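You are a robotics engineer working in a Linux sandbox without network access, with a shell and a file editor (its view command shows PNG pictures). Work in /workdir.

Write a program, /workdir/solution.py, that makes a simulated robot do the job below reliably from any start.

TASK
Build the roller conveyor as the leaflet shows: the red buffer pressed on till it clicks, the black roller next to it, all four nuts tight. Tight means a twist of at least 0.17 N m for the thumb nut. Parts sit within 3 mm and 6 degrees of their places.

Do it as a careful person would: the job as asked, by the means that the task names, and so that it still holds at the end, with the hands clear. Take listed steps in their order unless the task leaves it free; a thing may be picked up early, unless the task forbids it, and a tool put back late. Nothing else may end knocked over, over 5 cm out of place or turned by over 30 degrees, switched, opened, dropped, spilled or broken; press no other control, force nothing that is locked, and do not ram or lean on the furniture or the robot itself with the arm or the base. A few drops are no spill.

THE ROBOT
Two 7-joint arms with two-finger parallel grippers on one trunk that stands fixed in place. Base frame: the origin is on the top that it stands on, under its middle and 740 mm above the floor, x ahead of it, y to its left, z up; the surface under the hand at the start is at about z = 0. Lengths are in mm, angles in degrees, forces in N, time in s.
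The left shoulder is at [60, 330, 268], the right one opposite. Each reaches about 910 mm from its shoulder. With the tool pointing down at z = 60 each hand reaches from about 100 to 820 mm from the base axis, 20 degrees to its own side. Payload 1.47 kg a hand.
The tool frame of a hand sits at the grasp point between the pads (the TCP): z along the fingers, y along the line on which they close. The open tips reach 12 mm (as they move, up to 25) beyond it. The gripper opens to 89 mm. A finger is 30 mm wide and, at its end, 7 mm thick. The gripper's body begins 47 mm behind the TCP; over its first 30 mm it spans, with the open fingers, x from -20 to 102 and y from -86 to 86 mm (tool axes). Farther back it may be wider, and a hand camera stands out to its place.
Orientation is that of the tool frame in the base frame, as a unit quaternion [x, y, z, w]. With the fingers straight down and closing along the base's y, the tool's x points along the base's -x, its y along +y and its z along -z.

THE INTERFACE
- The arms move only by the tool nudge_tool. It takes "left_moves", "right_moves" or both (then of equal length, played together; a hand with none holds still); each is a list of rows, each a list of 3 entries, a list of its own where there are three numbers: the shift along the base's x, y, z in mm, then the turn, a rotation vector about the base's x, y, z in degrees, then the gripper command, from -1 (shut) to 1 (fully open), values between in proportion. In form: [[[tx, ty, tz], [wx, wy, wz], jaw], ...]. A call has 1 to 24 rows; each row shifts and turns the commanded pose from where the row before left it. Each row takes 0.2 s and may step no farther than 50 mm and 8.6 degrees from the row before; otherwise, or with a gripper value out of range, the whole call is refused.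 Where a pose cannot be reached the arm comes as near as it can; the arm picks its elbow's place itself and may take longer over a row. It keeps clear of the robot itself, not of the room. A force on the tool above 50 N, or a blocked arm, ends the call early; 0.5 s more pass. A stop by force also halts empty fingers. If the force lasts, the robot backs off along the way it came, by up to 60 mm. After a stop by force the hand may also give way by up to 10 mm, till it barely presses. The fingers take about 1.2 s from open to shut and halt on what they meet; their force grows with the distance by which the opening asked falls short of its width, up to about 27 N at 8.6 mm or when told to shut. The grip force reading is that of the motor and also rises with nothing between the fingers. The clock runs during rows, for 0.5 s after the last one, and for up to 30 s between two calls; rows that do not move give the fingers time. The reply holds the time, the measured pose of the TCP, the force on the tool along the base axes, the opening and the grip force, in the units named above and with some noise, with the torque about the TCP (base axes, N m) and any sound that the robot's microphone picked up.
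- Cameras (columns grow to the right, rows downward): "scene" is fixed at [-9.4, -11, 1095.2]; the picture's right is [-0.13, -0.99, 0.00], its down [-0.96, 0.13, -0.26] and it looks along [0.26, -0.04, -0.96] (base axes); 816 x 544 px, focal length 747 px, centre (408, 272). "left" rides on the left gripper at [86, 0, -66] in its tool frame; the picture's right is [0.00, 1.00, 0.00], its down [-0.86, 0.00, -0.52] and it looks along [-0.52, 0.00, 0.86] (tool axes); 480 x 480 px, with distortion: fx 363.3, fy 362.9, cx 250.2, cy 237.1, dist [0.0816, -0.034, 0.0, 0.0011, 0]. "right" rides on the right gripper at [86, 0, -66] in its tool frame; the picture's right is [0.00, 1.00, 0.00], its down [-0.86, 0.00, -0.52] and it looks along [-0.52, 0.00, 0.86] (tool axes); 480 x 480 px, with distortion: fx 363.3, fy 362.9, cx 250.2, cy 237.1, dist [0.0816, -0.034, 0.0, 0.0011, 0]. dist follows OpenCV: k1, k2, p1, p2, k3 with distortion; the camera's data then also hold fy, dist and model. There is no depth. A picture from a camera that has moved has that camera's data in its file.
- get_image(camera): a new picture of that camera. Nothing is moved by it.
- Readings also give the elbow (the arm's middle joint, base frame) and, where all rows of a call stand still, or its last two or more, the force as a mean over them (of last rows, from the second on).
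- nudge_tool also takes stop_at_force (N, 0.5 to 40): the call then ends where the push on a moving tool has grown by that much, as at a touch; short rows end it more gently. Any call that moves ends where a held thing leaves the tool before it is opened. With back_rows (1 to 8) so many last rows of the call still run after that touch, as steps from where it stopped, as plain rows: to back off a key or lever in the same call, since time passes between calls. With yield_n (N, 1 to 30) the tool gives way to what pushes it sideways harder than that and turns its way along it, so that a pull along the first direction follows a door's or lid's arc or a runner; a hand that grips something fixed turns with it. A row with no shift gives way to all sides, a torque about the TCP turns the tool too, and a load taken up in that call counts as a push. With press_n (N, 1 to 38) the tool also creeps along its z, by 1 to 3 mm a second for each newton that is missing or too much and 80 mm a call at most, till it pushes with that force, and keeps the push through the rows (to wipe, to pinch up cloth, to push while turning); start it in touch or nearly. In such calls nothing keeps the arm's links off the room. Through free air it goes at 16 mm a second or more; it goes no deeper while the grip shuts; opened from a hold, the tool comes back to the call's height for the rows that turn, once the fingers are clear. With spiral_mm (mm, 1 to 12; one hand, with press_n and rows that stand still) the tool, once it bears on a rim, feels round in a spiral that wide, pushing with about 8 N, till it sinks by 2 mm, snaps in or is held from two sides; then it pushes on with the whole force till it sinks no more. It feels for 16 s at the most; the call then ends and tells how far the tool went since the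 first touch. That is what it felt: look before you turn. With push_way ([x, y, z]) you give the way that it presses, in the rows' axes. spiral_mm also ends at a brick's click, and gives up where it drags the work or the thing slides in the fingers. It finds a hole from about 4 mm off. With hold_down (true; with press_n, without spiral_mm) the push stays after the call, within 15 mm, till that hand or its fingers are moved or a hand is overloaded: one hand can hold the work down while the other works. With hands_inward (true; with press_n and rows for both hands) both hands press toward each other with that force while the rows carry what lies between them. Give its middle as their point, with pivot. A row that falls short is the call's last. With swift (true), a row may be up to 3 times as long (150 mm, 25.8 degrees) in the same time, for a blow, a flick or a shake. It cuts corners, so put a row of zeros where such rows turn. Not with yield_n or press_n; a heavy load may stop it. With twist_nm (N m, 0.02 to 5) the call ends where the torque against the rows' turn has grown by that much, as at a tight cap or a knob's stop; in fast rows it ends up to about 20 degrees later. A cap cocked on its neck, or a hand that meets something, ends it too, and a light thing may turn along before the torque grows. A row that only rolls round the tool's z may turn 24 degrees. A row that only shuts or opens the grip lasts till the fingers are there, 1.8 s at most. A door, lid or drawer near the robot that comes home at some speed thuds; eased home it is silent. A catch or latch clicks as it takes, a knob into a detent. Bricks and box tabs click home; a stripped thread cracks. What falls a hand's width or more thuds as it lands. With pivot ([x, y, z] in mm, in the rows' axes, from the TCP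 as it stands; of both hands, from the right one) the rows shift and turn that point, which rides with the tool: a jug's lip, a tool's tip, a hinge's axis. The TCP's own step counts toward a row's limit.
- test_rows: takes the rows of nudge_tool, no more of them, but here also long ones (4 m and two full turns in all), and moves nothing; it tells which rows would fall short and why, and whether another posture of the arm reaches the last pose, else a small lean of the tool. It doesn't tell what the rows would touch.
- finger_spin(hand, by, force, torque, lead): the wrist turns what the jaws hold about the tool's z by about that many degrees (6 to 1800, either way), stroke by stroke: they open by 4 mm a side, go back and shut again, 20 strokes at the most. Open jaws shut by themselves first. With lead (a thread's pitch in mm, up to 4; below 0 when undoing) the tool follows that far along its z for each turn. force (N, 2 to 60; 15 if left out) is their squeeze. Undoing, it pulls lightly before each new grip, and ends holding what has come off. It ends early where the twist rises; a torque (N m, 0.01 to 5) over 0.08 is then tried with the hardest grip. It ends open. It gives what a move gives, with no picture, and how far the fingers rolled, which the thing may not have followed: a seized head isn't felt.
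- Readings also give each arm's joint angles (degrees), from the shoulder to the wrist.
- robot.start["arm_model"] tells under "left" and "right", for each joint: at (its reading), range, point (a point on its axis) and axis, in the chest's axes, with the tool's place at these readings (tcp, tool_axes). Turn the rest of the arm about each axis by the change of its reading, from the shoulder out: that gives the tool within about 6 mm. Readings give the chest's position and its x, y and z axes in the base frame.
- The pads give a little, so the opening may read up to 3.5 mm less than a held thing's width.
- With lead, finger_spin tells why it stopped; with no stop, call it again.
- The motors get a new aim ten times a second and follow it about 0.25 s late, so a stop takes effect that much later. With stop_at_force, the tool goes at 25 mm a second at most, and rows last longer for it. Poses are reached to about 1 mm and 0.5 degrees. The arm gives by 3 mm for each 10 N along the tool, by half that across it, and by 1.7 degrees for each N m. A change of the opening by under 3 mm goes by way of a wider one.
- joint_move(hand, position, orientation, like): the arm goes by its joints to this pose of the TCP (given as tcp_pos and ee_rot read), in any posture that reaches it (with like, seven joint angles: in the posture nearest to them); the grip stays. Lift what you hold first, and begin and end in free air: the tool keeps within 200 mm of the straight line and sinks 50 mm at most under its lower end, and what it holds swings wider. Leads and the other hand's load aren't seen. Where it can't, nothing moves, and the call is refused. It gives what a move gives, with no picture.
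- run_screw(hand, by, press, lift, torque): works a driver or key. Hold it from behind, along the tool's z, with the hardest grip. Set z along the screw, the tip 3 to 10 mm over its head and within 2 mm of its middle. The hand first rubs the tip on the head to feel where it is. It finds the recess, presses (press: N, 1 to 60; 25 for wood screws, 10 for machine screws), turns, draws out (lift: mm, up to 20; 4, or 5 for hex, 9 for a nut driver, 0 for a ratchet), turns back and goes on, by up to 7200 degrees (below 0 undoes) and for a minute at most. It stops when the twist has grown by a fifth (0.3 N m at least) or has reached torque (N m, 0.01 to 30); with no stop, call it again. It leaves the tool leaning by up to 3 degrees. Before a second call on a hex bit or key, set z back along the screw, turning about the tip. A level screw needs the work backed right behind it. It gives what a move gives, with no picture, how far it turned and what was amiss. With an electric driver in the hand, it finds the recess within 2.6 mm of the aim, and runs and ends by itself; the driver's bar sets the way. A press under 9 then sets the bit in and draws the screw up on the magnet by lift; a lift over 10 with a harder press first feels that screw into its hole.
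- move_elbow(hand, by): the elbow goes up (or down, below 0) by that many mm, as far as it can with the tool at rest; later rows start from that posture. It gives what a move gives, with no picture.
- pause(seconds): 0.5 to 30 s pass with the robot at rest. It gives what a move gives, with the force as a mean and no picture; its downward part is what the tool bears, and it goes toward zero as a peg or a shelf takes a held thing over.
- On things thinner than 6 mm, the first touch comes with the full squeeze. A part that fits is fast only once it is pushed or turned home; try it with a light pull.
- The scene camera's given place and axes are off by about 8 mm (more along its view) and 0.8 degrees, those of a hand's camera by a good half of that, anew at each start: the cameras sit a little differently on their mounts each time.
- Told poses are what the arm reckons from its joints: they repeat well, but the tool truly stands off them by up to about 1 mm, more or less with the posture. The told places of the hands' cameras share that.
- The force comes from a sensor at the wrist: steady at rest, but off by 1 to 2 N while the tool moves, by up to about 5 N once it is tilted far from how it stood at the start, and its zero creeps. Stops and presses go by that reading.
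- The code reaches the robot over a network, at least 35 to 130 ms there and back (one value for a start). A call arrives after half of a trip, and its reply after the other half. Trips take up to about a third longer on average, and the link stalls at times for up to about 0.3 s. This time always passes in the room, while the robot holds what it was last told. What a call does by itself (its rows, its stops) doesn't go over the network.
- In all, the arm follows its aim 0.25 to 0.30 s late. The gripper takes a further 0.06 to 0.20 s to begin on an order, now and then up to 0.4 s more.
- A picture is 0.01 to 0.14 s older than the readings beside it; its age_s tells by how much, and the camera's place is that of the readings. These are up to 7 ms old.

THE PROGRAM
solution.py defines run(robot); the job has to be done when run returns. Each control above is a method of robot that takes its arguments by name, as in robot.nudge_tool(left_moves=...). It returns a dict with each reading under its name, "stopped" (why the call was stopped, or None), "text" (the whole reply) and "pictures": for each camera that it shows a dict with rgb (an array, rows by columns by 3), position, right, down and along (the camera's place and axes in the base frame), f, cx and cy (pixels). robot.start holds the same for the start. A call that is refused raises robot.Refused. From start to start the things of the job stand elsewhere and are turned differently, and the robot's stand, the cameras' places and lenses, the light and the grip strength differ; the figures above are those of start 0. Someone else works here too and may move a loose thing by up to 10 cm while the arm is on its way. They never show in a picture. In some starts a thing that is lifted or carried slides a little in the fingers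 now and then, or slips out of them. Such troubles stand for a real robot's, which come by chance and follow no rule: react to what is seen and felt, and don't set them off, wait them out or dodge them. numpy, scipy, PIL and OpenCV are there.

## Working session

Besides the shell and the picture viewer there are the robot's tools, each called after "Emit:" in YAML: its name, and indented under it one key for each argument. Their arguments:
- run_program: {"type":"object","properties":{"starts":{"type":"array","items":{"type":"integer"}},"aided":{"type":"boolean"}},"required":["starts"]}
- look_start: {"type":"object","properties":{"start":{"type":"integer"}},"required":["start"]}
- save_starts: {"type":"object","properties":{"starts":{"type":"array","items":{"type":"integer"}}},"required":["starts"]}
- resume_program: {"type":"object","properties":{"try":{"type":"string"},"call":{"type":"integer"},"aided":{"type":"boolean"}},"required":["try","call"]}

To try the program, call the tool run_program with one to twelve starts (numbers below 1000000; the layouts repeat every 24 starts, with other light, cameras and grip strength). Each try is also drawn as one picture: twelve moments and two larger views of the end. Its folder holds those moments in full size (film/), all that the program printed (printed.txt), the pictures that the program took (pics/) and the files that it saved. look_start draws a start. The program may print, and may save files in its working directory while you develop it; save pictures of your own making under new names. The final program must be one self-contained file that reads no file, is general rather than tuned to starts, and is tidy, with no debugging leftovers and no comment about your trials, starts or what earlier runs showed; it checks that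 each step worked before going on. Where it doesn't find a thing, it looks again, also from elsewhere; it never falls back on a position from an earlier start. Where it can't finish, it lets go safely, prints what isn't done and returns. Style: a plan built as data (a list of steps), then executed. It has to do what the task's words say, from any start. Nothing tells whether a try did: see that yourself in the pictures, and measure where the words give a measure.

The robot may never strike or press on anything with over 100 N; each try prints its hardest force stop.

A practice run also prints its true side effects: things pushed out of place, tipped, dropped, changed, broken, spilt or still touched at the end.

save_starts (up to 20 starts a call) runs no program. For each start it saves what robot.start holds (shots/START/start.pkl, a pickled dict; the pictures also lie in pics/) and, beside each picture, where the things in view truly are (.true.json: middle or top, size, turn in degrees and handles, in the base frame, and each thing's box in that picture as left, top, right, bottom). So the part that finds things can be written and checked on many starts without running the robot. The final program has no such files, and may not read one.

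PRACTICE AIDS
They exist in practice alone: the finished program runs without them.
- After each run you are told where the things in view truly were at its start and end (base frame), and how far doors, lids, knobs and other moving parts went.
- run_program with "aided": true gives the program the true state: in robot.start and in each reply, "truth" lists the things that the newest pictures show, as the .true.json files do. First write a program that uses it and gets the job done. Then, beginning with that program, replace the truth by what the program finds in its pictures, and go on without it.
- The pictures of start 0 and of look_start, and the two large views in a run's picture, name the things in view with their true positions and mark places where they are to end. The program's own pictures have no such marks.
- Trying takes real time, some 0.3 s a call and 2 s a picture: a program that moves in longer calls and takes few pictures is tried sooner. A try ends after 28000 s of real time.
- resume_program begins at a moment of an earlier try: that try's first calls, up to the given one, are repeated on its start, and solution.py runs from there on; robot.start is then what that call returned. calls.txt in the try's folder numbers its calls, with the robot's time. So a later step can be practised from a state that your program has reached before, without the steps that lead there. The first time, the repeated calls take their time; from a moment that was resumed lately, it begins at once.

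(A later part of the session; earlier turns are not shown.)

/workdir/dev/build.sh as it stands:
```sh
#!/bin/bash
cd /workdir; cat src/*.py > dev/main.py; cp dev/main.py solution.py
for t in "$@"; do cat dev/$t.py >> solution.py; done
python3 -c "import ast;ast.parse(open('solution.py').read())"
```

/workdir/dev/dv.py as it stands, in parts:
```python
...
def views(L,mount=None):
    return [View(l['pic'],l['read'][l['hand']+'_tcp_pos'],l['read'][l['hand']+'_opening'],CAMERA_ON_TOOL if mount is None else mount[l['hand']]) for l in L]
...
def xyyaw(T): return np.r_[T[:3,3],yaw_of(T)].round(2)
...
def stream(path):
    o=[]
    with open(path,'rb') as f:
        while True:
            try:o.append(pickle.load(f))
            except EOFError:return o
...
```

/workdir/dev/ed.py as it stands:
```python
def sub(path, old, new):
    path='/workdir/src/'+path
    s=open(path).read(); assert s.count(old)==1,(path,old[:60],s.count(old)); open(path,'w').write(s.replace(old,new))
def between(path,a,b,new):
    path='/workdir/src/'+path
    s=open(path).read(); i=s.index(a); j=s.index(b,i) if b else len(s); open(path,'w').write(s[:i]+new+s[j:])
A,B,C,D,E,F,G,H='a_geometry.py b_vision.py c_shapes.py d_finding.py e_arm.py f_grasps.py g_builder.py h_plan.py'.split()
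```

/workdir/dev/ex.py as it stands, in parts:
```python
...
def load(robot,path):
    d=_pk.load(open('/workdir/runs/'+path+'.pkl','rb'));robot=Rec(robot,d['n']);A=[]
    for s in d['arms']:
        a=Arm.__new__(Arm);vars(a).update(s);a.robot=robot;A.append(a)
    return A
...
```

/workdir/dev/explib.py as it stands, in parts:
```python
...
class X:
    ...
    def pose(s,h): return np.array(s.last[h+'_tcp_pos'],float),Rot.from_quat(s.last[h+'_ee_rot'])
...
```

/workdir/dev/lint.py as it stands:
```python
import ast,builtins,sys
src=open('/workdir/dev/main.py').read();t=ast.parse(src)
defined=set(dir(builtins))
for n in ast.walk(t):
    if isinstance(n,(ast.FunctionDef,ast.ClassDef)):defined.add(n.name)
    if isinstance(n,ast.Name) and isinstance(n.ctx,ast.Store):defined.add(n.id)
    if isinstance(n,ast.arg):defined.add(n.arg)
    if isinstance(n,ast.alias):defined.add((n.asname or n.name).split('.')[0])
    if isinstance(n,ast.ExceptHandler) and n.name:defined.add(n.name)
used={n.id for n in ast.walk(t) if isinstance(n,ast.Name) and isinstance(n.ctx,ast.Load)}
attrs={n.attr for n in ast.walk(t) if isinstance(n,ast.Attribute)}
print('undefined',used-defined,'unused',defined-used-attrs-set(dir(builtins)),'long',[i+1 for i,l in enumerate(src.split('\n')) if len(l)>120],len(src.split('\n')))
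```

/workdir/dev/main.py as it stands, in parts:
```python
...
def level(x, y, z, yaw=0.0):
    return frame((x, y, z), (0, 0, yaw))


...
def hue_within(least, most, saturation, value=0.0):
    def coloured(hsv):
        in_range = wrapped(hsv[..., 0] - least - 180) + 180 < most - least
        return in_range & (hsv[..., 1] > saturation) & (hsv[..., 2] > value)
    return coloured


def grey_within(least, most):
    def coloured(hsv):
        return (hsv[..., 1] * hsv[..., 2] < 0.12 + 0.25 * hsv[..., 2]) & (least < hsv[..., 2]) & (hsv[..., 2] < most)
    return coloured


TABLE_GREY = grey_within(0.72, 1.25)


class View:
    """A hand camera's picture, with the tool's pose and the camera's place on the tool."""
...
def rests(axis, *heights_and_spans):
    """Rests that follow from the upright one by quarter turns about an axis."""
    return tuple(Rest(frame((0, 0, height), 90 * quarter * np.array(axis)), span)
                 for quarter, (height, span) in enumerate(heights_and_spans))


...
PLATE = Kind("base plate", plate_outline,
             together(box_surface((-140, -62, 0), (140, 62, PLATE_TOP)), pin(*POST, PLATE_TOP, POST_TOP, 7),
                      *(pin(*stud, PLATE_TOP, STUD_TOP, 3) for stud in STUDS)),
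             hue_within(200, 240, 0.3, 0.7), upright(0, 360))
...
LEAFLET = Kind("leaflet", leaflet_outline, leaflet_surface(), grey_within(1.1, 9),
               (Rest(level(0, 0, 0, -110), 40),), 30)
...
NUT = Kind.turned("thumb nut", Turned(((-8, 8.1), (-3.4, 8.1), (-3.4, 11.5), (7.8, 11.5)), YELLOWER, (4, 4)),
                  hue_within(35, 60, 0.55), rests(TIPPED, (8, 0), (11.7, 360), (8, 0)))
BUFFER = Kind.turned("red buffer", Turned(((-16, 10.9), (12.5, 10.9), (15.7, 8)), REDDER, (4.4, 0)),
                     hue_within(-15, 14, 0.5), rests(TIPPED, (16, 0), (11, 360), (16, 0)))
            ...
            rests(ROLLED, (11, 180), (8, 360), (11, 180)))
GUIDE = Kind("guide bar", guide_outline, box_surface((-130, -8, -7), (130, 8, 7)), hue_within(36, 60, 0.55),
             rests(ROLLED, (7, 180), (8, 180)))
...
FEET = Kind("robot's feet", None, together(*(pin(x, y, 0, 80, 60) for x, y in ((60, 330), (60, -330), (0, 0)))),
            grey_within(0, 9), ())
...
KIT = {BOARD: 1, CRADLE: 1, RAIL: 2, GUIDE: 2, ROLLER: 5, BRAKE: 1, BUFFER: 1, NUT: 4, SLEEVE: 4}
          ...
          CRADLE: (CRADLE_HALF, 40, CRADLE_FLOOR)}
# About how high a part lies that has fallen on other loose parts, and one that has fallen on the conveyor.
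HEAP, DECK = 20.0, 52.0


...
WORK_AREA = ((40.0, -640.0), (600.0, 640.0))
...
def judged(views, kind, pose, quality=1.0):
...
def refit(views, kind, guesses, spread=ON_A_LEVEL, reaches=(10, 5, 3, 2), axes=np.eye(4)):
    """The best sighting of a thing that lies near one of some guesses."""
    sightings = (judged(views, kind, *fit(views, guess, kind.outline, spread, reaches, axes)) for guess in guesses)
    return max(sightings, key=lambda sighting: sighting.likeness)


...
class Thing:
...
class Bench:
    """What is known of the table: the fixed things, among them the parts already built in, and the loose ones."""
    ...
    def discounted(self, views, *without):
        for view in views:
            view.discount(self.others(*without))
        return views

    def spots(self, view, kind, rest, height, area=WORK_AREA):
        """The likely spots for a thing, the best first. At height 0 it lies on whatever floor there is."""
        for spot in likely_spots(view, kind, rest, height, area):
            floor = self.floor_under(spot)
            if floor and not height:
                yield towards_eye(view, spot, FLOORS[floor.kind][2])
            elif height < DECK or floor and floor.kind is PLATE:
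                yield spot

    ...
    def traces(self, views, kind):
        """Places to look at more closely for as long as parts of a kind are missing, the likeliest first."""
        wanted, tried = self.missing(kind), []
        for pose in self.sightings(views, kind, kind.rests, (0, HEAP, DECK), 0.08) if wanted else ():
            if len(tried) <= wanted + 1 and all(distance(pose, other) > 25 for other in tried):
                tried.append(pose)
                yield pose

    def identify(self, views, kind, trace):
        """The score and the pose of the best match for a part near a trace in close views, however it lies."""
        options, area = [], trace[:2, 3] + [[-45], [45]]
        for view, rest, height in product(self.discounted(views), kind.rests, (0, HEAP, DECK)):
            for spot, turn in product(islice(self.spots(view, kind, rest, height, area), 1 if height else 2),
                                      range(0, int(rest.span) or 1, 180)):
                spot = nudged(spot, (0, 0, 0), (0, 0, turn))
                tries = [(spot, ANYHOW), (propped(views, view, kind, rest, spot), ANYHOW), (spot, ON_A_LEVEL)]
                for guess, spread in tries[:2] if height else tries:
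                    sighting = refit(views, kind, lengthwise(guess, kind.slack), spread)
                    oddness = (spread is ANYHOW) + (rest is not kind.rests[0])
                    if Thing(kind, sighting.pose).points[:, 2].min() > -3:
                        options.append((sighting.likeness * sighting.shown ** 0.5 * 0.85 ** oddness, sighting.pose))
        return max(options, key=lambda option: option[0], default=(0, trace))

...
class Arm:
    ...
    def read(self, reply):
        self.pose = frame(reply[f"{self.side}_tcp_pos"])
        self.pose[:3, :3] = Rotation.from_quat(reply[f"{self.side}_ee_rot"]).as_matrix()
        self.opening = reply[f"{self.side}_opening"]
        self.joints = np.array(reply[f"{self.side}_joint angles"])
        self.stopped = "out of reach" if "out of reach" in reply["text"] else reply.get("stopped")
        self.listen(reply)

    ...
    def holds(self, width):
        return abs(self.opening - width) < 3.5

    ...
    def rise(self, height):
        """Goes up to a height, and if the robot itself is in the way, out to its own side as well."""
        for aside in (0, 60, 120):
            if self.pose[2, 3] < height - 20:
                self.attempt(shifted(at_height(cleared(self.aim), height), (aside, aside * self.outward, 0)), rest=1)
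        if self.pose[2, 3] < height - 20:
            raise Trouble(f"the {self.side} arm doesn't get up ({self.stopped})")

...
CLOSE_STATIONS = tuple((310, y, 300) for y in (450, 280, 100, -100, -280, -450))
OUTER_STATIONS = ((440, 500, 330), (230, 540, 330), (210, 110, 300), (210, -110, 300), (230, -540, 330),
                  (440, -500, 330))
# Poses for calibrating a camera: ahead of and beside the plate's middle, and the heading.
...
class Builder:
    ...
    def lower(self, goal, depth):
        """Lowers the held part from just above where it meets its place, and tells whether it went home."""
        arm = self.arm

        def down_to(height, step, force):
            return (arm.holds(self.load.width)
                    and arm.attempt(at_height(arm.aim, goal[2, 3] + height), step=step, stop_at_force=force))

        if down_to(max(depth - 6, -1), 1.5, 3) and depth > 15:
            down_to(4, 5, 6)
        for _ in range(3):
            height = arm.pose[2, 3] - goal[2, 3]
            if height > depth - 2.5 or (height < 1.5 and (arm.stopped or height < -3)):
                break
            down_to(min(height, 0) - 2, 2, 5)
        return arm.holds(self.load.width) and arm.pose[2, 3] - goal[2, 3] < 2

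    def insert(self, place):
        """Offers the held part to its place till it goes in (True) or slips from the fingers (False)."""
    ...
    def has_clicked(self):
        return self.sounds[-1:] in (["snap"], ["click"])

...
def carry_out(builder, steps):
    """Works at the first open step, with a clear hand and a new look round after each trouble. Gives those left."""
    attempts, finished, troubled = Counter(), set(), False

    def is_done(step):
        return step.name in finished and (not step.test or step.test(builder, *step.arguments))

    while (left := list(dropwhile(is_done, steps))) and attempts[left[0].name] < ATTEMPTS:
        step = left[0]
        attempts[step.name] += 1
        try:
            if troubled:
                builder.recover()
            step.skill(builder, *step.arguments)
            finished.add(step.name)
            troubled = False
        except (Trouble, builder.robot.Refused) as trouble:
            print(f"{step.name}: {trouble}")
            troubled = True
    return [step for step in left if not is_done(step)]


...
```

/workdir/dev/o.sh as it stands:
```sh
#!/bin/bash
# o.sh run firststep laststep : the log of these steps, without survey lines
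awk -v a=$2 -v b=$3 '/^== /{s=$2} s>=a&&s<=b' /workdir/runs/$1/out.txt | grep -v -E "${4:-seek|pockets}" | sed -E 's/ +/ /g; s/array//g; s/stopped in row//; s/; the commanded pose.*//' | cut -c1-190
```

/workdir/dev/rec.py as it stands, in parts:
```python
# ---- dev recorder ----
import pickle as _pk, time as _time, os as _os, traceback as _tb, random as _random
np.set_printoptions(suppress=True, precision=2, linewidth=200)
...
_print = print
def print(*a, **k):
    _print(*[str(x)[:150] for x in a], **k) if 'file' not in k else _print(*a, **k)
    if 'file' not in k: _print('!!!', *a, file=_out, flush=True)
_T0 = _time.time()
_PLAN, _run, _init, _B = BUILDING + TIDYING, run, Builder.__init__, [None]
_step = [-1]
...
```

```bash
cd /workdir; cat > /tmp/e.py <<'EOF'
import sys; sys.path.insert(0,'/workdir/dev')
from ed import *
sub(B,'''TABLE_GREY = grey_within(0.72, 1.25)
''','''def bright_yellow(hsv):
    """Yellow that is lighter or less orange than brass."""
    return hue_within(42, 60, 0.55)(hsv) | hue_within(36, 60, 0.55, 1.3)(hsv)


TABLE_GREY = grey_within(0.72, 1.25)
''')
sub(C,'''(130, 8, 7)), hue_within(36, 60, 0.55),''','''(130, 8, 7)), bright_yellow,''')
sub(G,'''        return arm.holds(self.load.width) and arm.pose[2, 3] - goal[2, 3] < 2
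''','''        snapped = self.load.kind is BUFFER and self.has_clicked()
        return arm.holds(self.load.width) and (snapped or arm.pose[2, 3] - goal[2, 3] < min(depth / 3, 3.5))
''')
sub(G,'''OUTER_STATIONS = ((440, 500, 330), (230, 540, 330), (210, 110, 300), (210, -110, 300), (230, -540, 330),
                  (440, -500, 330))''','''OUTER_STATIONS = ((440, 500, 330), (230, 540, 330), (280, 45, 270), (400, 45, 270), (230, -540, 330), (440, -500, 330))''')
EOF
python3 /tmp/e.py; dev/build.sh rec; python3 dev/lint.py; cd dev; cat rs.py | head -30; cat > t8.py <<'EOF'
from dv import *
import glob
K={k.name:k for k in (*KIT,PLATE,LEAFLET,FEET)}
for run in sorted(glob.glob('/workdir/runs/024_start*'))+sorted(glob.glob('/workdir/runs/020_start1[249]')):
    D=stream(run+'/views.pkl');L=stream(run+'/looks.pkl');o=[]
    for l in L:
        if l['kind']=='guide bar' and l['what'] in('refit','held'):
            d=D[l['view']];v=View(d['pic'],d['tcp'],d['opening'],d['mount'])
            o.append((round(float(l['s'][1]),2),round(float(judged([v],GUIDE,l['pose']).colour),2)))
    print(run[-11:],o[:8])
run='/workdir/runs/024_start16';D=stream(run+'/views.pkl');d=pickle.load(open(run+'/recover12.pkl','rb'));e=pickle.load(open(run+'/surveyed12.pkl','rb'))
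b=Bench();b.fixed=[Thing(K[k],p,s) for k,p,s in d['fixed']];b.loose=[Thing(K[k],p,s) for k,p,s in e['loose'] if not s]
V=lambda I:[View(D[i]['pic'],D[i]['tcp'],D[i]['opening'],D[i]['mount']) for i in I]
for I in ((167,168,169),(170,171,172,173,174,175)):
    W=V(I);print([xyyaw(p).round().tolist() for p in b.traces(W,NUT)])
W=V((168,172,173));print(*[(round(s,2),xyyaw(p)) for s,p in [b.identify(W,NUT,level(262,27,60))]])
EOF
python3 t8.py
```

```text
undefined set() unused {'run', '__init__', '_'} long [] 1844
# replays the recorded surveys offline: rs.py run [n ...]
import os;os.environ['OMP_NUM_THREADS']=os.environ['OPENBLAS_NUM_THREADS']='1'
from dv import *
import main,sys,glob,time,re
cv2.setNumThreads(1)
K={k.name:k for k in (*KIT,PLATE,LEAFLET,FEET)}
def f(T): return ' '.join(str(int(round(x))) for x in xyyaw(T))
def tilt(T): return round(math.degrees(math.acos(min(1,abs(T[2,:3]).max()))))
def one(a):
    run,n=a;out=[]
    V=rv(run);d=pickle.load(open(f'/workdir/runs/{run}/recover{n}.pkl','rb'))
    try:e=pickle.load(open(f'/workdir/runs/{run}/surveyed{n}.pkl','rb'))
    except FileNotFoundError:return ''
    V=[v for v in V if d['n']<v.d['call']<=e['n']]
    b=Bench();b.fixed+=[Thing(K[k],p,s) for k,p,s in d['fixed'] if k!=FEET.name];b.lost=[Thing(K[k],p,s) for k,p,s in e['lost']]
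    W=[v for v in V if v.eye[2]>380][:3];N=[v for v in V if v.tool[2,2]<-0.99]
    t=time.process_time()
    for kind in (LEAFLET,*POCKETS,*BARS):
        if kind not in BARS or all(x.kind is not kind for x in b.lost):b.seek(W,kind)
    out.append(f'{run[1:]}/{n} old: '+'; '.join(k[:7]+' '+f(p) for k,p,s in e['loose'] if s))
    for k,p,s in e['loose']:
        if K[k] in POCKETS and (not b.all_of(K[k]) or distance(b.all_of(K[k])[0].pose,p)>3): out.append(f'   {k} differs {f(p)} now {[f(x.pose) for x in b.all_of(K[k])]}')
    for kind in FITTINGS:
        for tr in b.traces(W,kind):
            sc=max(main.refit([w],kind,[tr],ON_A_LEVEL,(2,)).score for w in b.discounted(W))
            vs=[v for v in N if np.linalg.norm(v.project(tr[:3,3])-(245,215))<150 and distance(v.tool,tr)<75][:3]
            m=len(b.loose);t1=time.process_time()
            if vs:b.identify(vs,kind,tr)
            r=[f(x.pose)+f' q{x.quarters} t{tilt(x.pose)} {np.round(main.refit(vs,kind,[x.pose],ON_A_LEVEL,(2,))[1:],2)}' for x in b.loose[m:]]
            out.append(f'   {kind.name[:7]} {f(tr)} ({sc:.2f}) {len(vs)}v -> {r} {time.process_time()-t1:.0f}s')
/024_start0 [(0.97, 0.89), (0.75, 0.67), (0.73, 0.7), (0.88, 0.84), (0.71, 0.63), (0.71, 0.68)]
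024_start10 [(0.97, 0.89), (0.8, 0.66), (0.71, 0.67), (0.88, 0.84), (0.0, 0.0), (0.85, 0.77), (0.81, 0.74), (0.75, 0.73)]
024_start16 [(0.96, 0.86), (0.0, 0.0), (0.97, 0.87), (0.87, 0.66), (0.77, 0.63), (0.7, 0.6), (0.97, 0.83), (0.78, 0.66)]
024_start21 [(0.88, 0.81), (0.0, 0.0), (0.96, 0.83), (0.81, 0.71), (0.75, 0.72), (0.85, 0.81), (0.0, 0.0), (0.78, 0.75)]
024_start23 [(0.93, 0.82), (0.7, 0.65), (0.67, 0.64), (0.85, 0.79), (0.68, 0.64), (0.76, 0.76)]
/024_start7 [(0.93, 0.88), (0.0, 0.0), (0.95, 0.9), (0.77, 0.67), (0.7, 0.68), (0.79, 0.75), (0.0, 0.0), (0.78, 0.76)]
020_start12 [(0.96, 0.81), (0.79, 0.65), (0.71, 0.65), (0.91, 0.87), (0.96, 0.82), (0.84, 0.73), (0.75, 0.7)]
020_start14 [(0.98, 0.89), (0.82, 0.68), (0.75, 0.69), (0.85, 0.8), (0.71, 0.57), (0.75, 0.74)]
020_start19 [(0.92, 0.85), (0.85, 0.74), (0.75, 0.7), (0.85, 0.76), (0.74, 0.68), (0.66, 0.66)]
[]
[]
(np.float64(0.19), array([260.94,  25.66,  82.21,   4.48]))
```

```bash
cd /workdir; cat > /tmp/e.py <<'EOF'
import sys; sys.path.insert(0,'/workdir/dev')
from ed import *
sub(C,'''# About how high a part lies that has fallen on other loose parts, and one that has fallen on the conveyor.
HEAP, DECK = 20.0, 52.0
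''','''# About how high a part lies that has fallen on other loose parts, on the conveyor, or on top of its guide bars.
HEAP, DECK, GUIDE_TOP = 20.0, 52.0, 74.0
''')
sub(D,'''    def spots(self, view, kind, rest, height, area=WORK_AREA):''','''    def heights(self):
        """The heights at which to look for stray parts."""
        guided = any(thing.kind is GUIDE for thing in self.fixed)
        return (0, HEAP, DECK, GUIDE_TOP) if guided else (0, HEAP, DECK)

    def spots(self, view, kind, rest, height, area=WORK_AREA):''')
sub(D,'kind.rests, (0, HEAP, DECK), 0.08)','kind.rests, self.heights(), 0.08)')
sub(D,'kind.rests, (0, HEAP, DECK)):','kind.rests, self.heights()):')
EOF
python3 /tmp/e.py; dev/build.sh rec; python3 dev/lint.py; cd dev; sed -i '/^for run in sorted/,/print(run\[-11/d' t8.py; cat >> t8.py <<'EOF'
for i in (168,172,173):
    W=b.discounted(V([i]));print(refit(W,NUT,[level(261,25.7,82)])[1:],[xyyaw(p).round().tolist() for p in islice(b.spots(W[0],NUT,NUT.rests[0],74),3)])
EOF
python3 t8.py
```

```text
undefined set() unused {'_', 'run', '__init__'} long [] 1849
[[261.0, 26.0, 82.0, 0.0]]
[[262.0, 26.0, 82.0, -0.0]]
(np.float64(0.19), array([260.94,  25.66,  82.21,   4.48]))
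(np.float64(0.7692307692307693), np.float64(0.25034072353979503), np.float64(1.0)) [[261.0, 25.0, 82.0, -0.0], [348.0, 167.0, 82.0, -0.0], [346.0, -77.0, 82.0, -0.0]]
(np.float64(0.5166666666666667), np.float64(0.4937588791545947), np.float64(0.9736842105263158)) [[261.0, 24.0, 82.0, -0.0]]
(np.float64(0.5833333333333334), np.float64(0.16779081159447273), np.float64(1.0)) [[262.0, 27.0, 82.0, -0.0], [254.0, 164.0, 82.0, -0.0], [350.0, 165.0, 82.0, -0.0]]
```

```bash
cd /workdir; cat > /tmp/e.py <<'EOF'
import sys; sys.path.insert(0,'/workdir/dev')
from ed import *
sub(H,'''        except (Trouble, builder.robot.Refused) as trouble:
''','''        except Exception as trouble:  # whatever it was, the hand mustn't be left holding a part
''')
EOF
python3 /tmp/e.py; python3 - <<'EOF'
p='/workdir/dev/rec.py';s=open(p).read()
s=s.replace("""    if 'file' not in k: _print('!!!', *a, file=_out, flush=True)
""","""    if 'file' not in k: _print('!!!', *a, file=_out, flush=True)
    if 'file' not in k and _sys.exc_info()[0] not in (None, Trouble): _print('BUG', _tb.format_exc(), file=_out, flush=True); _print('BUG')
""").replace("import pickle as _pk,","import sys as _sys, pickle as _pk,")
open(p,'w').write(s)
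EOF
dev/build.sh rec; python3 dev/lint.py; rm -rf src_025; cp -r src src_025; echo "dict(hook='inject',p=0.4,pp={'side rail':.3,'guide bar':.3},lo=0.2,hi=0.85,attempts=6,only=[*range(24),28,29,30,31])" > dev/config.txt
```

```text
undefined set() unused {'run', '__init__', '_'} long [] 1849
```

Emit:
run_program:
  starts: [1,2,4,6,8,11]

```text
start 1: the program ran to its end; ended at 2536 s after 1136 calls; force stops 0; side effects: none; picture: runs/025_start1/film.png
truly, at the start (base frame, mm): leg sleeve middle [303.0, 266.0, 24.0], turned -65.0 degrees; leg sleeve middle [307.0, 382.0, 24.0], turned -65.0 degrees; leg sleeve middle [328.0, 335.0, 24.0], turned -65.0 degrees; leg sleeve middle [350.0, 288.0, 24.0], turned -65.0 degrees; side rail middle [397.0, -137.0, 11.0], turned -97.0 degrees; guide bar middle [418.0, 231.0, 7.0], turned -86.0 degrees; side rail middle [461.0, -79.0, 11.0], turned -89.0 degrees; guide bar middle [469.0, 215.0, 7.0], turned -90.0 degrees; steel roller middle [253.0, -183.0, 18.0], turned -111.0 degrees; steel roller middle [238.0, -223.0, 18.0], turned -111.0 degrees; steel roller middle [208.0, -301.0, 18.0], turned -111.0 degrees; steel roller middle [193.0, -340.0, 18.0], turned -111.0 degrees; steel roller middle [178.0, -379.0, 18.0], turned -111.0 degrees; brake roller middle [223.0, -262.0, 18.0], turned -111.0 degrees; thumb nut middle [212.0, 339.0, 17.0], turned -65.0 degrees; thumb nut middle [234.0, 292.0, 17.0], turned -65.0 degrees
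truly, at the end (base frame, mm): leg sleeve middle [348.0, 163.0, 23.0], turned 159.0 degrees; leg sleeve middle [256.0, -73.0, 23.0], turned -60.0 degrees; leg sleeve middle [256.0, 163.0, 23.0], turned -29.0 degrees; side rail middle [256.0, 46.0, 49.0], turned -90.0 degrees; guide bar middle [347.0, 44.0, 67.0], turned -90.0 degrees; side rail middle [348.0, 46.0, 49.0], turned -90.0 degrees; guide bar middle [255.0, 45.0, 67.0], turned -90.0 degrees; steel roller middle [302.0, 100.0, 54.0], turned 90.0 degrees; steel roller middle [303.0, 136.0, 54.0], turned -90.0 degrees; steel roller middle [302.0, -8.0, 54.0], turned -90.0 degrees; steel roller middle [302.0, 28.0, 54.0], turned 90.0 degrees; steel roller middle [302.0, 64.0, 54.0], turned 90.0 degrees; brake roller middle [301.0, -44.0, 54.0], turned 90.0 degrees; thumb nut middle [256.0, 163.0, 88.0], turned 61.0 degrees; thumb nut middle [256.0, -73.0, 88.0], turned -60.0 degrees; thumb nut middle [348.0, 163.0, 88.0], turned -42.0 degrees
leg sleeve 1 of 4 in its place: the leg sleeve has fallen
leg sleeve 4 of 4 in its place: the leg sleeve has fallen
steel roller 1 of 5 in its place: the steel roller has fallen
steel roller 1 of 5 in its place: the steel roller has fallen
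steel roller 2 of 5 in its place: the steel roller has fallen
steel roller 4 of 5 in its place: the steel roller has fallen
steel roller 5 of 5 in its place: the steel roller has fallen
red buffer 1 of 1 in its place: the red buffer doesn't go into its place
guide bar 2 of 2 in its place: the guide bar isn't where it was
thumb nut 1 of 4 in its place: the thumb nut has fallen
thumb nut 2 of 4 in its place: the thumb nut has fallen
thumb nut 3 of 4 in its place: the thumb nut has fallen
The conveyor is built.

start 2: the program ran to its end; ended at 1896 s after 831 calls; force stops 0; side effects: none; picture: runs/025_start2/film.png
truly, at the start (base frame, mm): leg sleeve middle [295.0, 289.0, 24.0], turned -76.0 degrees; leg sleeve middle [319.0, 403.0, 24.0], turned -76.0 degrees; leg sleeve middle [332.0, 352.0, 24.0], turned -76.0 degrees; leg sleeve middle [345.0, 302.0, 24.0], turned -76.0 degrees; side rail middle [390.0, -144.0, 11.0], turned -90.0 degrees; guide bar middle [414.0, 191.0, 7.0], turned -91.0 degrees; side rail middle [465.0, -76.0, 11.0], turned -89.0 degrees; guide bar middle [482.0, 200.0, 7.0], turned -90.0 degrees; steel roller middle [227.0, -148.0, 18.0], turned -104.0 degrees; steel roller middle [217.0, -189.0, 18.0], turned -104.0 degrees; steel roller middle [196.0, -270.0, 18.0], turned -104.0 degrees; steel roller middle [186.0, -311.0, 18.0], turned -104.0 degrees; steel roller middle [176.0, -352.0, 18.0], turned -104.0 degrees; brake roller middle [207.0, -229.0, 18.0], turned -104.0 degrees; thumb nut middle [218.0, 377.0, 17.0], turned -76.0 degrees; thumb nut middle [231.0, 326.0, 17.0], turned -76.0 degrees
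truly, at the end (base frame, mm): leg sleeve middle [348.0, 163.0, 23.0], turned -75.0 degrees; leg sleeve middle [255.0, -72.0, 23.0], turned 143.0 degrees; leg sleeve middle [256.0, 163.0, 23.0], turned -74.0 degrees; leg sleeve middle [348.0, -72.0, 23.0], turned -149.0 degrees; side rail middle [256.0, 46.0, 49.0], turned -90.0 degrees; guide bar middle [347.0, 44.0, 67.0], turned -90.0 degrees; side rail middle [348.0, 46.0, 49.0], turned -90.0 degrees; guide bar middle [256.0, 46.0, 67.0], turned -90.0 degrees; steel roller middle [302.0, 100.0, 54.0], turned -90.0 degrees; steel roller middle [302.0, 135.0, 54.0], turned 90.0 degrees; steel roller middle [303.0, -8.0, 54.0], turned 90.0 degrees; steel roller middle [302.0, 27.0, 54.0], turned -90.0 degrees; steel roller middle [302.0, 64.0, 54.0], turned -90.0 degrees; brake roller middle [302.0, -45.0, 54.0], turned -90.0 degrees; thumb nut middle [256.0, -73.0, 88.0], turned -74.0 degrees; thumb nut middle [256.0, 163.0, 88.0], turned -73.0 degrees
leg sleeve 2 of 4 in its place: the leg sleeve has fallen
leg sleeve 2 of 4 in its place: the leg sleeve isn't where it was
leg sleeve 3 of 4 in its place: the leg sleeve has fallen
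leg sleeve 4 of 4 in its place: the leg sleeve has fallen
side rail 1 of 2 in its place: the side rail has fallen
steel roller 1 of 5 in its place: the steel roller has fallen
red buffer 1 of 1 in its place: the red buffer has fallen
thumb nut 2 of 4 in its place: the thumb nut has fallen
The conveyor is built.

start 4: the program ran to its end; ended at 2725 s after 1086 calls; force stops 0; side effects: none; picture: runs/025_start4/film.png
truly, at the start (base frame, mm): leg sleeve middle [285.0, 265.0, 24.0], turned -71.0 degrees; leg sleeve middle [300.0, 380.0, 24.0], turned -71.0 degrees; leg sleeve middle [317.0, 331.0, 24.0], turned -71.0 degrees; leg sleeve middle [334.0, 282.0, 24.0], turned -71.0 degrees; side rail middle [388.0, -136.0, 11.0], turned -95.0 degrees; guide bar middle [407.0, 250.0, 7.0], turned -83.0 degrees; side rail middle [447.0, -106.0, 11.0], turned -94.0 degrees; guide bar middle [462.0, 229.0, 7.0], turned -94.0 degrees; steel roller middle [238.0, -168.0, 18.0], turned -83.0 degrees; steel roller middle [243.0, -210.0, 18.0], turned -83.0 degrees; steel roller middle [254.0, -293.0, 18.0], turned -83.0 degrees; steel roller middle [259.0, -335.0, 18.0], turned -83.0 degrees; steel roller middle [264.0, -377.0, 18.0], turned -83.0 degrees; brake roller middle [248.0, -252.0, 18.0], turned -83.0 degrees; thumb nut middle [202.0, 346.0, 17.0], turned -71.0 degrees; thumb nut middle [219.0, 297.0, 17.0], turned -71.0 degrees
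truly, at the end (base frame, mm): leg sleeve middle [349.0, 163.0, 23.0], turned -75.0 degrees; leg sleeve middle [256.0, -73.0, 23.0], turned -90.0 degrees; leg sleeve middle [256.0, 164.0, 23.0], turned -75.0 degrees; side rail middle [348.0, 45.0, 49.0], turned 90.0 degrees; guide bar middle [348.0, 44.0, 67.0], turned -90.0 degrees; side rail middle [256.0, 45.0, 49.0], turned -90.0 degrees; guide bar middle [256.0, 44.0, 67.0], turned -90.0 degrees; steel roller middle [302.0, -9.0, 54.0], turned 90.0 degrees; steel roller middle [301.0, 27.0, 54.0], turned -90.0 degrees; steel roller middle [302.0, 63.0, 54.0], turned 90.0 degrees; steel roller middle [302.0, 99.0, 54.0], turned -90.0 degrees; steel roller middle [302.0, 136.0, 54.0], turned -90.0 degrees; brake roller middle [302.0, -45.0, 54.0], turned -90.0 degrees; thumb nut middle [256.0, 163.0, 88.0], turned -31.0 degrees; thumb nut middle [348.0, -73.0, 88.0], turned -57.0 degrees; thumb nut middle [348.0, 163.0, 88.0], turned -66.0 degrees
side rail 1 of 2 in its place: the side rail has fallen
side rail 1 of 2 in its place: the side rail doesn't go into its place
steel roller 3 of 5 in its place: the steel roller has fallen
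steel roller 5 of 5 in its place: the steel roller has fallen
red buffer 1 of 1 in its place: the red buffer has fallen
thumb nut 2 of 4 in its place: the thumb nut has fallen
thumb nut 3 of 4 in its place: the thumb nut has fallen
thumb nut 4 of 4 in its place: the thumb nut has fallen
thumb nut 4 of 4 in its place: no thumb nut is to be seen
thumb nut 4 of 4 in its place: no thumb nut is to be seen
thumb nut 4 of 4 in its place: no thumb nut is to be seen
thumb nut 4 of 4 in its place: no thumb nut is to be seen
thumb nut 4 of 4 in its place: no thumb nut is to be seen
Not done: thumb nut 4 of 4 in its place

start 6: the program ran to its end; ended at 2480 s after 1042 calls; force stops 0; side effects: none; picture: runs/025_start6/film.png
truly, at the start (base frame, mm): leg sleeve middle [261.0, 221.0, 24.0], turned -73.0 degrees; leg sleeve middle [280.0, 336.0, 24.0], turned -73.0 degrees; leg sleeve middle [296.0, 286.0, 24.0], turned -73.0 degrees; leg sleeve middle [311.0, 236.0, 24.0], turned -73.0 degrees; side rail middle [399.0, -135.0, 11.0], turned -90.0 degrees; guide bar middle [430.0, 194.0, 7.0], turned -87.0 degrees; side rail middle [444.0, -147.0, 11.0], turned -92.0 degrees; guide bar middle [471.0, 207.0, 7.0], turned -91.0 degrees; steel roller middle [269.0, -166.0, 18.0], turned -77.0 degrees; steel roller middle [278.0, -207.0, 18.0], turned -77.0 degrees; steel roller middle [296.0, -289.0, 18.0], turned -77.0 degrees; steel roller middle [306.0, -330.0, 18.0], turned -77.0 degrees; steel roller middle [315.0, -371.0, 18.0], turned -77.0 degrees; brake roller middle [287.0, -248.0, 18.0], turned -77.0 degrees; thumb nut middle [181.0, 305.0, 17.0], turned -73.0 degrees; thumb nut middle [196.0, 255.0, 17.0], turned -73.0 degrees
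truly, at the end (base frame, mm): leg sleeve middle [348.0, 163.0, 23.0], turned -75.0 degrees; leg sleeve middle [256.0, -73.0, 23.0], turned -60.0 degrees; leg sleeve middle [256.0, 163.0, 23.0], turned 158.0 degrees; leg sleeve middle [348.0, -73.0, 23.0], turned -75.0 degrees; side rail middle [256.0, 46.0, 49.0], turned -90.0 degrees; guide bar middle [348.0, 44.0, 67.0], turned -90.0 degrees; side rail middle [348.0, 45.0, 49.0], turned -90.0 degrees; guide bar middle [256.0, 45.0, 67.0], turned -90.0 degrees; steel roller middle [302.0, -8.0, 54.0], turned -90.0 degrees; steel roller middle [302.0, 27.0, 54.0], turned 90.0 degrees; steel roller middle [303.0, 64.0, 54.0], turned -90.0 degrees; steel roller middle [303.0, 100.0, 54.0], turned -90.0 degrees; steel roller middle [302.0, 136.0, 54.0], turned -90.0 degrees; brake roller middle [302.0, -45.0, 54.0], turned -90.0 degrees; thumb nut middle [256.0, 163.0, 88.0], turned -74.0 degrees; thumb nut middle [348.0, -73.0, 88.0], turned 14.0 degrees
leg sleeve 1 of 4 in its place: the leg sleeve has fallen
leg sleeve 3 of 4 in its place: the leg sleeve has fallen
side rail 2 of 2 in its place: the side rail isn't where it was
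steel roller 2 of 5 in its place: the steel roller has fallen
steel roller 3 of 5 in its place: the steel roller has fallen
steel roller 4 of 5 in its place: the steel roller has fallen
black roller 1 of 1 in its place: the black roller has fallen
red buffer 1 of 1 in its place: the red buffer has fallen
red buffer 1 of 1 in its place: there is no room to set the red buffer down
thumb nut 2 of 4 in its place: the thumb nut has fallen
thumb nut 2 of 4 in its place: the fingers missed the thumb nut
thumb nut 3 of 4 in its place: the thumb nut has fallen
thumb nut 4 of 4 in its place: the thumb nut has fallen
thumb nut 4 of 4 in its place: the left arm was stopped (out of reach)
The conveyor is built.

start 8: the program ran to its end; ended at 2413 s after 981 calls; force stops 0; side effects: none; picture: runs/025_start8/film.png
truly, at the start (base frame, mm): leg sleeve middle [282.0, 278.0, 24.0], turned -74.0 degrees; leg sleeve middle [303.0, 392.0, 24.0], turned -74.0 degrees; leg sleeve middle [318.0, 343.0, 24.0], turned -74.0 degrees; leg sleeve middle [332.0, 293.0, 24.0], turned -74.0 degrees; side rail middle [400.0, -154.0, 11.0], turned -86.0 degrees; guide bar middle [406.0, 149.0, 7.0], turned -92.0 degrees; side rail middle [448.0, -115.0, 11.0], turned -92.0 degrees; guide bar middle [465.0, 205.0, 7.0], turned -96.0 degrees; steel roller middle [293.0, -139.0, 18.0], turned -86.0 degrees; steel roller middle [296.0, -181.0, 18.0], turned -86.0 degrees; steel roller middle [302.0, -265.0, 18.0], turned -86.0 degrees; steel roller middle [305.0, -307.0, 18.0], turned -86.0 degrees; steel roller middle [308.0, -349.0, 18.0], turned -86.0 degrees; brake roller middle [299.0, -223.0, 18.0], turned -86.0 degrees; thumb nut middle [203.0, 364.0, 17.0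], turned -74.0 degrees; thumb nut middle [218.0, 314.0, 17.0], turned -74.0 degrees
truly, at the end (base frame, mm): leg sleeve middle [348.0, 163.0, 23.0], turned -67.0 degrees; leg sleeve middle [256.0, 163.0, 23.0], turned -74.0 degrees; side rail middle [348.0, 46.0, 49.0], turned -90.0 degrees; guide bar middle [348.0, 45.0, 67.0], turned -90.0 degrees; side rail middle [256.0, 46.0, 49.0], turned -90.0 degrees; guide bar middle [256.0, 46.0, 67.0], turned -90.0 degrees; steel roller middle [302.0, -8.0, 54.0], turned -90.0 degrees; steel roller middle [302.0, 28.0, 54.0], turned -90.0 degrees; steel roller middle [301.0, 64.0, 54.0], turned -90.0 degrees; steel roller middle [302.0, 100.0, 54.0], turned -90.0 degrees; steel roller middle [302.0, 136.0, 54.0], turned 90.0 degrees; brake roller middle [302.0, -44.0, 54.0], turned -90.0 degrees; thumb nut middle [256.0, -73.0, 88.0], turned 15.0 degrees; thumb nut middle [256.0, 163.0, 88.0], turned -75.0 degrees; thumb nut middle [348.0, -73.0, 88.0], turned -75.0 degrees; thumb nut middle [348.0, 163.0, 88.0], turned -75.0 degrees
leg sleeve 1 of 4 in its place: the leg sleeve has fallen
leg sleeve 2 of 4 in its place: the leg sleeve has fallen
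leg sleeve 3 of 4 in its place: the leg sleeve has fallen
side rail 1 of 2 in its place: the side rail has fallen
side rail 2 of 2 in its place: the side rail has fallen
steel roller 1 of 5 in its place: the steel roller has fallen
steel roller 2 of 5 in its place: the steel roller has fallen
steel roller 4 of 5 in its place: the steel roller has fallen
steel roller 5 of 5 in its place: the steel roller has fallen
black roller 1 of 1 in its place: the black roller has fallen
black roller 1 of 1 in its place: the black roller isn't where it was
red buffer 1 of 1 in its place: the red buffer has fallen
thumb nut 4 of 4 in its place: the thumb nut has fallen
The conveyor is built.

start 11: the program ran to its end; ended at 1814 s after 790 calls; force stops 0; side effects: none; picture: runs/025_start11/film.png
truly, at the start (base frame, mm): leg sleeve middle [245.0, 286.0, 24.0], turned -78.0 degrees; leg sleeve middle [274.0, 399.0, 24.0], turned -78.0 degrees; leg sleeve middle [285.0, 348.0, 24.0], turned -78.0 degrees; leg sleeve middle [296.0, 297.0, 24.0], turned -78.0 degrees; side rail middle [395.0, -156.0, 11.0], turned -94.0 degrees; guide bar middle [400.0, 120.0, 7.0], turned -84.0 degrees; side rail middle [459.0, -77.0, 11.0], turned -95.0 degrees; guide bar middle [472.0, 261.0, 7.0], turned -89.0 degrees; steel roller middle [195.0, -152.0, 18.0], turned -68.0 degrees; steel roller middle [211.0, -191.0, 18.0], turned -68.0 degrees; steel roller middle [243.0, -268.0, 18.0], turned -68.0 degrees; steel roller middle [259.0, -307.0, 18.0], turned -68.0 degrees; steel roller middle [275.0, -346.0, 18.0], turned -68.0 degrees; brake roller middle [227.0, -230.0, 18.0], turned -68.0 degrees; thumb nut middle [172.0, 377.0, 17.0], turned -78.0 degrees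; thumb nut middle [183.0, 326.0, 17.0], turned -78.0 degrees
truly, at the end (base frame, mm): leg sleeve middle [348.0, 164.0, 23.0], turned -83.0 degrees; leg sleeve middle [255.0, -73.0, 23.0], turned -83.0 degrees; leg sleeve middle [256.0, 163.0, 23.0], turned -83.0 degrees; side rail middle [255.0, 45.0, 49.0], turned -90.0 degrees; guide bar middle [348.0, 45.0, 67.0], turned -90.0 degrees; side rail middle [348.0, 45.0, 49.0], turned -90.0 degrees; guide bar middle [256.0, 44.0, 67.0], turned -90.0 degrees; steel roller middle [302.0, -9.0, 54.0], turned -90.0 degrees; steel roller middle [302.0, 27.0, 54.0], turned -90.0 degrees; steel roller middle [301.0, 63.0, 54.0], turned -90.0 degrees; steel roller middle [301.0, 100.0, 54.0], turned 91.0 degrees; steel roller middle [302.0, 135.0, 54.0], turned -90.0 degrees; brake roller middle [302.0, -45.0, 54.0], turned -90.0 degrees; thumb nut middle [348.0, 163.0, 88.0], turned -74.0 degrees; thumb nut middle [256.0, -73.0, 88.0], turned 47.0 degrees; thumb nut middle [256.0, 163.0, 88.0], turned 135.0 degrees
leg sleeve 2 of 4 in its place: the leg sleeve has fallen
leg sleeve 2 of 4 in its place: the leg sleeve sits askew in the fingers
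steel roller 2 of 5 in its place: the steel roller has fallen
steel roller 3 of 5 in its place: the steel roller has fallen
red buffer 1 of 1 in its place: the red buffer has fallen
thumb nut 3 of 4 in its place: the thumb nut has fallen
thumb nut 4 of 4 in its place: the thumb nut has fallen
thumb nut 4 of 4 in its place: the thumb nut has slipped from the fingers
The conveyor is built.
```

```bash
cd /workdir; grep -c INJECT runs/025_start*/out.txt; dev/o.sh 025_start4 23 23 'seek|surveyed|refit|held|test_rows' | cut -c1-140 | head -24; echo; dev/o.sh 025_start4 8 8 'seek|surveyed|test_rows' | cut -c1-140 | head -30
```

```text
runs/025_start1/out.txt:7
runs/025_start11/out.txt:6
runs/025_start2/out.txt:8
runs/025_start4/out.txt:7
runs/025_start6/out.txt:10
runs/025_start8/out.txt:12
== 23 thumb nut 4 of 4 in its place call 745 clock 1736.8 wall 4301
 grasp 1 ('left', 'thumb nut', ([251.63, 346.45, 36.5 , 109.04]), 'tilt', 0.0, 0.0) 0.2
 hold [250.9 346.8 36.7 105.6] 23.9
 INJECT thumb nut 6 11 [253.4 136.9 149.8 105.21]
!!! thumb nut 4 of 4 in its place: the thumb nut has fallen
 recover8 call 755
 IDENT thumb nut [157, 158, 159] [258. -78. 64. 0.] -> 0.06 [258, -76, 66, 180] q 1 tilt 21.5 18
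!!! thumb nut 4 of 4 in its place: no thumb nut is to be seen
 recover9 call 817
!!! thumb nut 4 of 4 in its place: no thumb nut is to be seen
 recover10 call 870
 IDENT thumb nut [190, 191, 192] [ 508. -133. 28. 0.] -> 0.08 [522, -83, 16, 0] q 1 tilt 7.6 19
 JOINT_MOVE right [38.7, -78.7, -46.5, 134.5, -49.5, 110.0, -25.1]
!!! thumb nut 4 of 4 in its place: no thumb nut is to be seen
 recover11 call 935
 IDENT thumb nut [208, 209, 210] [ 510. -120. 28. -0.] -> 0.08 [513, -114, 19, -180] q 1 tilt 5.2 18
!!! thumb nut 4 of 4 in its place: no thumb nut is to be seen
 recover12 call 998
 IDENT thumb nut [226, 227, 228] [509. -11. 28. -0.] -> 0.09 [514, -21, 14, 175] q 1 tilt 3.0 14
 JOINT_MOVE right [38.7, -78.6, -46.6, 134.2, -49.4, 109.9, -24.9]
 IDENT thumb nut [235, 236, 237] [ 263. 10. 86. -176.] -> 0.03 [259, -10, 65, -160] q 1 tilt 3.1 14
!!! thumb nut 4 of 4 in its place: no thumb nut is to be seen

== 8 side rail 1 of 2 in its place call 112 clock 232.0 wall 447
 grasp 6 ('right', 'side rail', ([450.51, -66.09, 29. , -93.73]), 'tilt', 0.0, 0.0) 0.4
 v29 refit side rail [ 447.64 -106.76 11. -93.79] d [-0.3 -0.8] [0.85 0.87 0.94]
 hold [449.8 -67.2 28.3 -93.89] 16.0
 HEARD thud
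 INJECT side rail 6 11 [348.1 84.7 149.6 -90. ]
 v30 refit side rail [352.7 45.8 49. -88.76] d [4.3 0.6] [0.15 0.08 0.54]
!!! side rail 1 of 2 in its place: the side rail has fallen
 recover1 call 124
 IDENT side rail [34, 35, 36] [442. -52. 8. 100.] -> 0.68 [442, -53, 8, 100] q 1 tilt 0.0 55
 IDENT side rail [34, 35, 36] [442. -52. 8. 100.] -> 0.26 [392, -100, 10, 84] q 0 tilt 1.0 53
 grasp 6 ('right', 'side rail', ([ 388.27, -139.99, 28.31, 84.42]), 'tilt', 1.0, 0.0) 0.2
 v37 refit side rail [391.89 -99.9 10.3 84.44] d [0. 0.2] [0.31 0.77 0.94]
 hold [ 388.3 -140.4 28.5 84.49] 16.0
 v38 held [-40.67 0. 18.17] -> [-40.3 0.12 18.17] [-0. 0.4 0.06] [0.26 0.81 0.54] 16.0 
 lower False off [-0.09 -0.53 48.81] -0.06 goal [348.59 4.73 66.89 90.06]
 v39 held [-40.3 0.12 18.17] -> [-40.3 0.11 18.17] [-0. 0.09 -0.03] [0.26 0.8 0.54] 16.0 
 lower False off [-0.17 0.1 48.97] 0.06 goal [348.57 4.7 66.83 90.03]
 v40 held [-40.3 0.11 18.17] -> [-37.86 0.01 19.01] [0. 0.36 0.02] [0.42 0.84 0.54] 16.0 SLID
 lower False off [-0.18 0.09 48.45] -0.05 goal [348.48 7.91 67.45 90.05]
 v41 held [-37.86 0.01 19.01] -> [-37.82 0.02 19.01] [-0. 0.18 -0.02] [0.33 0.83 0.54] 16.0 
 lower False off [-0.38 -0.49 48.37] 0.13 goal [348.48 6.09 67.33 90.03]
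 v42 held [-37.82 0.02 19.01] -> [-37.76 0.06 19.01] [-0. 0.08 -0.02] [0.38 0.84 0.54] 16.0 
 lower False off [ 0.1 0.07 48.32] -0.33 goal [347.7 7.03 67.28 90.01]
 v43 held [-37.76 0.06 19.01] -> [-37.81 0.04 19.01] [ 0. -0. 0.01] [0.4 0.83 0.54] 16.0 
 lower False off [ 0.31 -0.18 49.12] 0.14 goal [349.29 6.98 67.28 90.02]
 v44 held [-37.81 0.04 19.01] -> [-37.76 0.05 19.01] [-0. 0.04 -0.01] [0.35 0.84 0.54] 16.0 
 lower False off [ 0. 0.48 48.55] -0.01 goal [348.5 7.02 67.25 90.41]
 v45 held [-37.76 0.05 19.01] -> [-37.67 0.08 19.01] [-0. 0.14 -0.02] [0.33 0.82 0.54] 16.0 
 lower False off [-0.31 -0.06 48.74] 0.0 goal [348.51 7.06 67.16 89.59]
```

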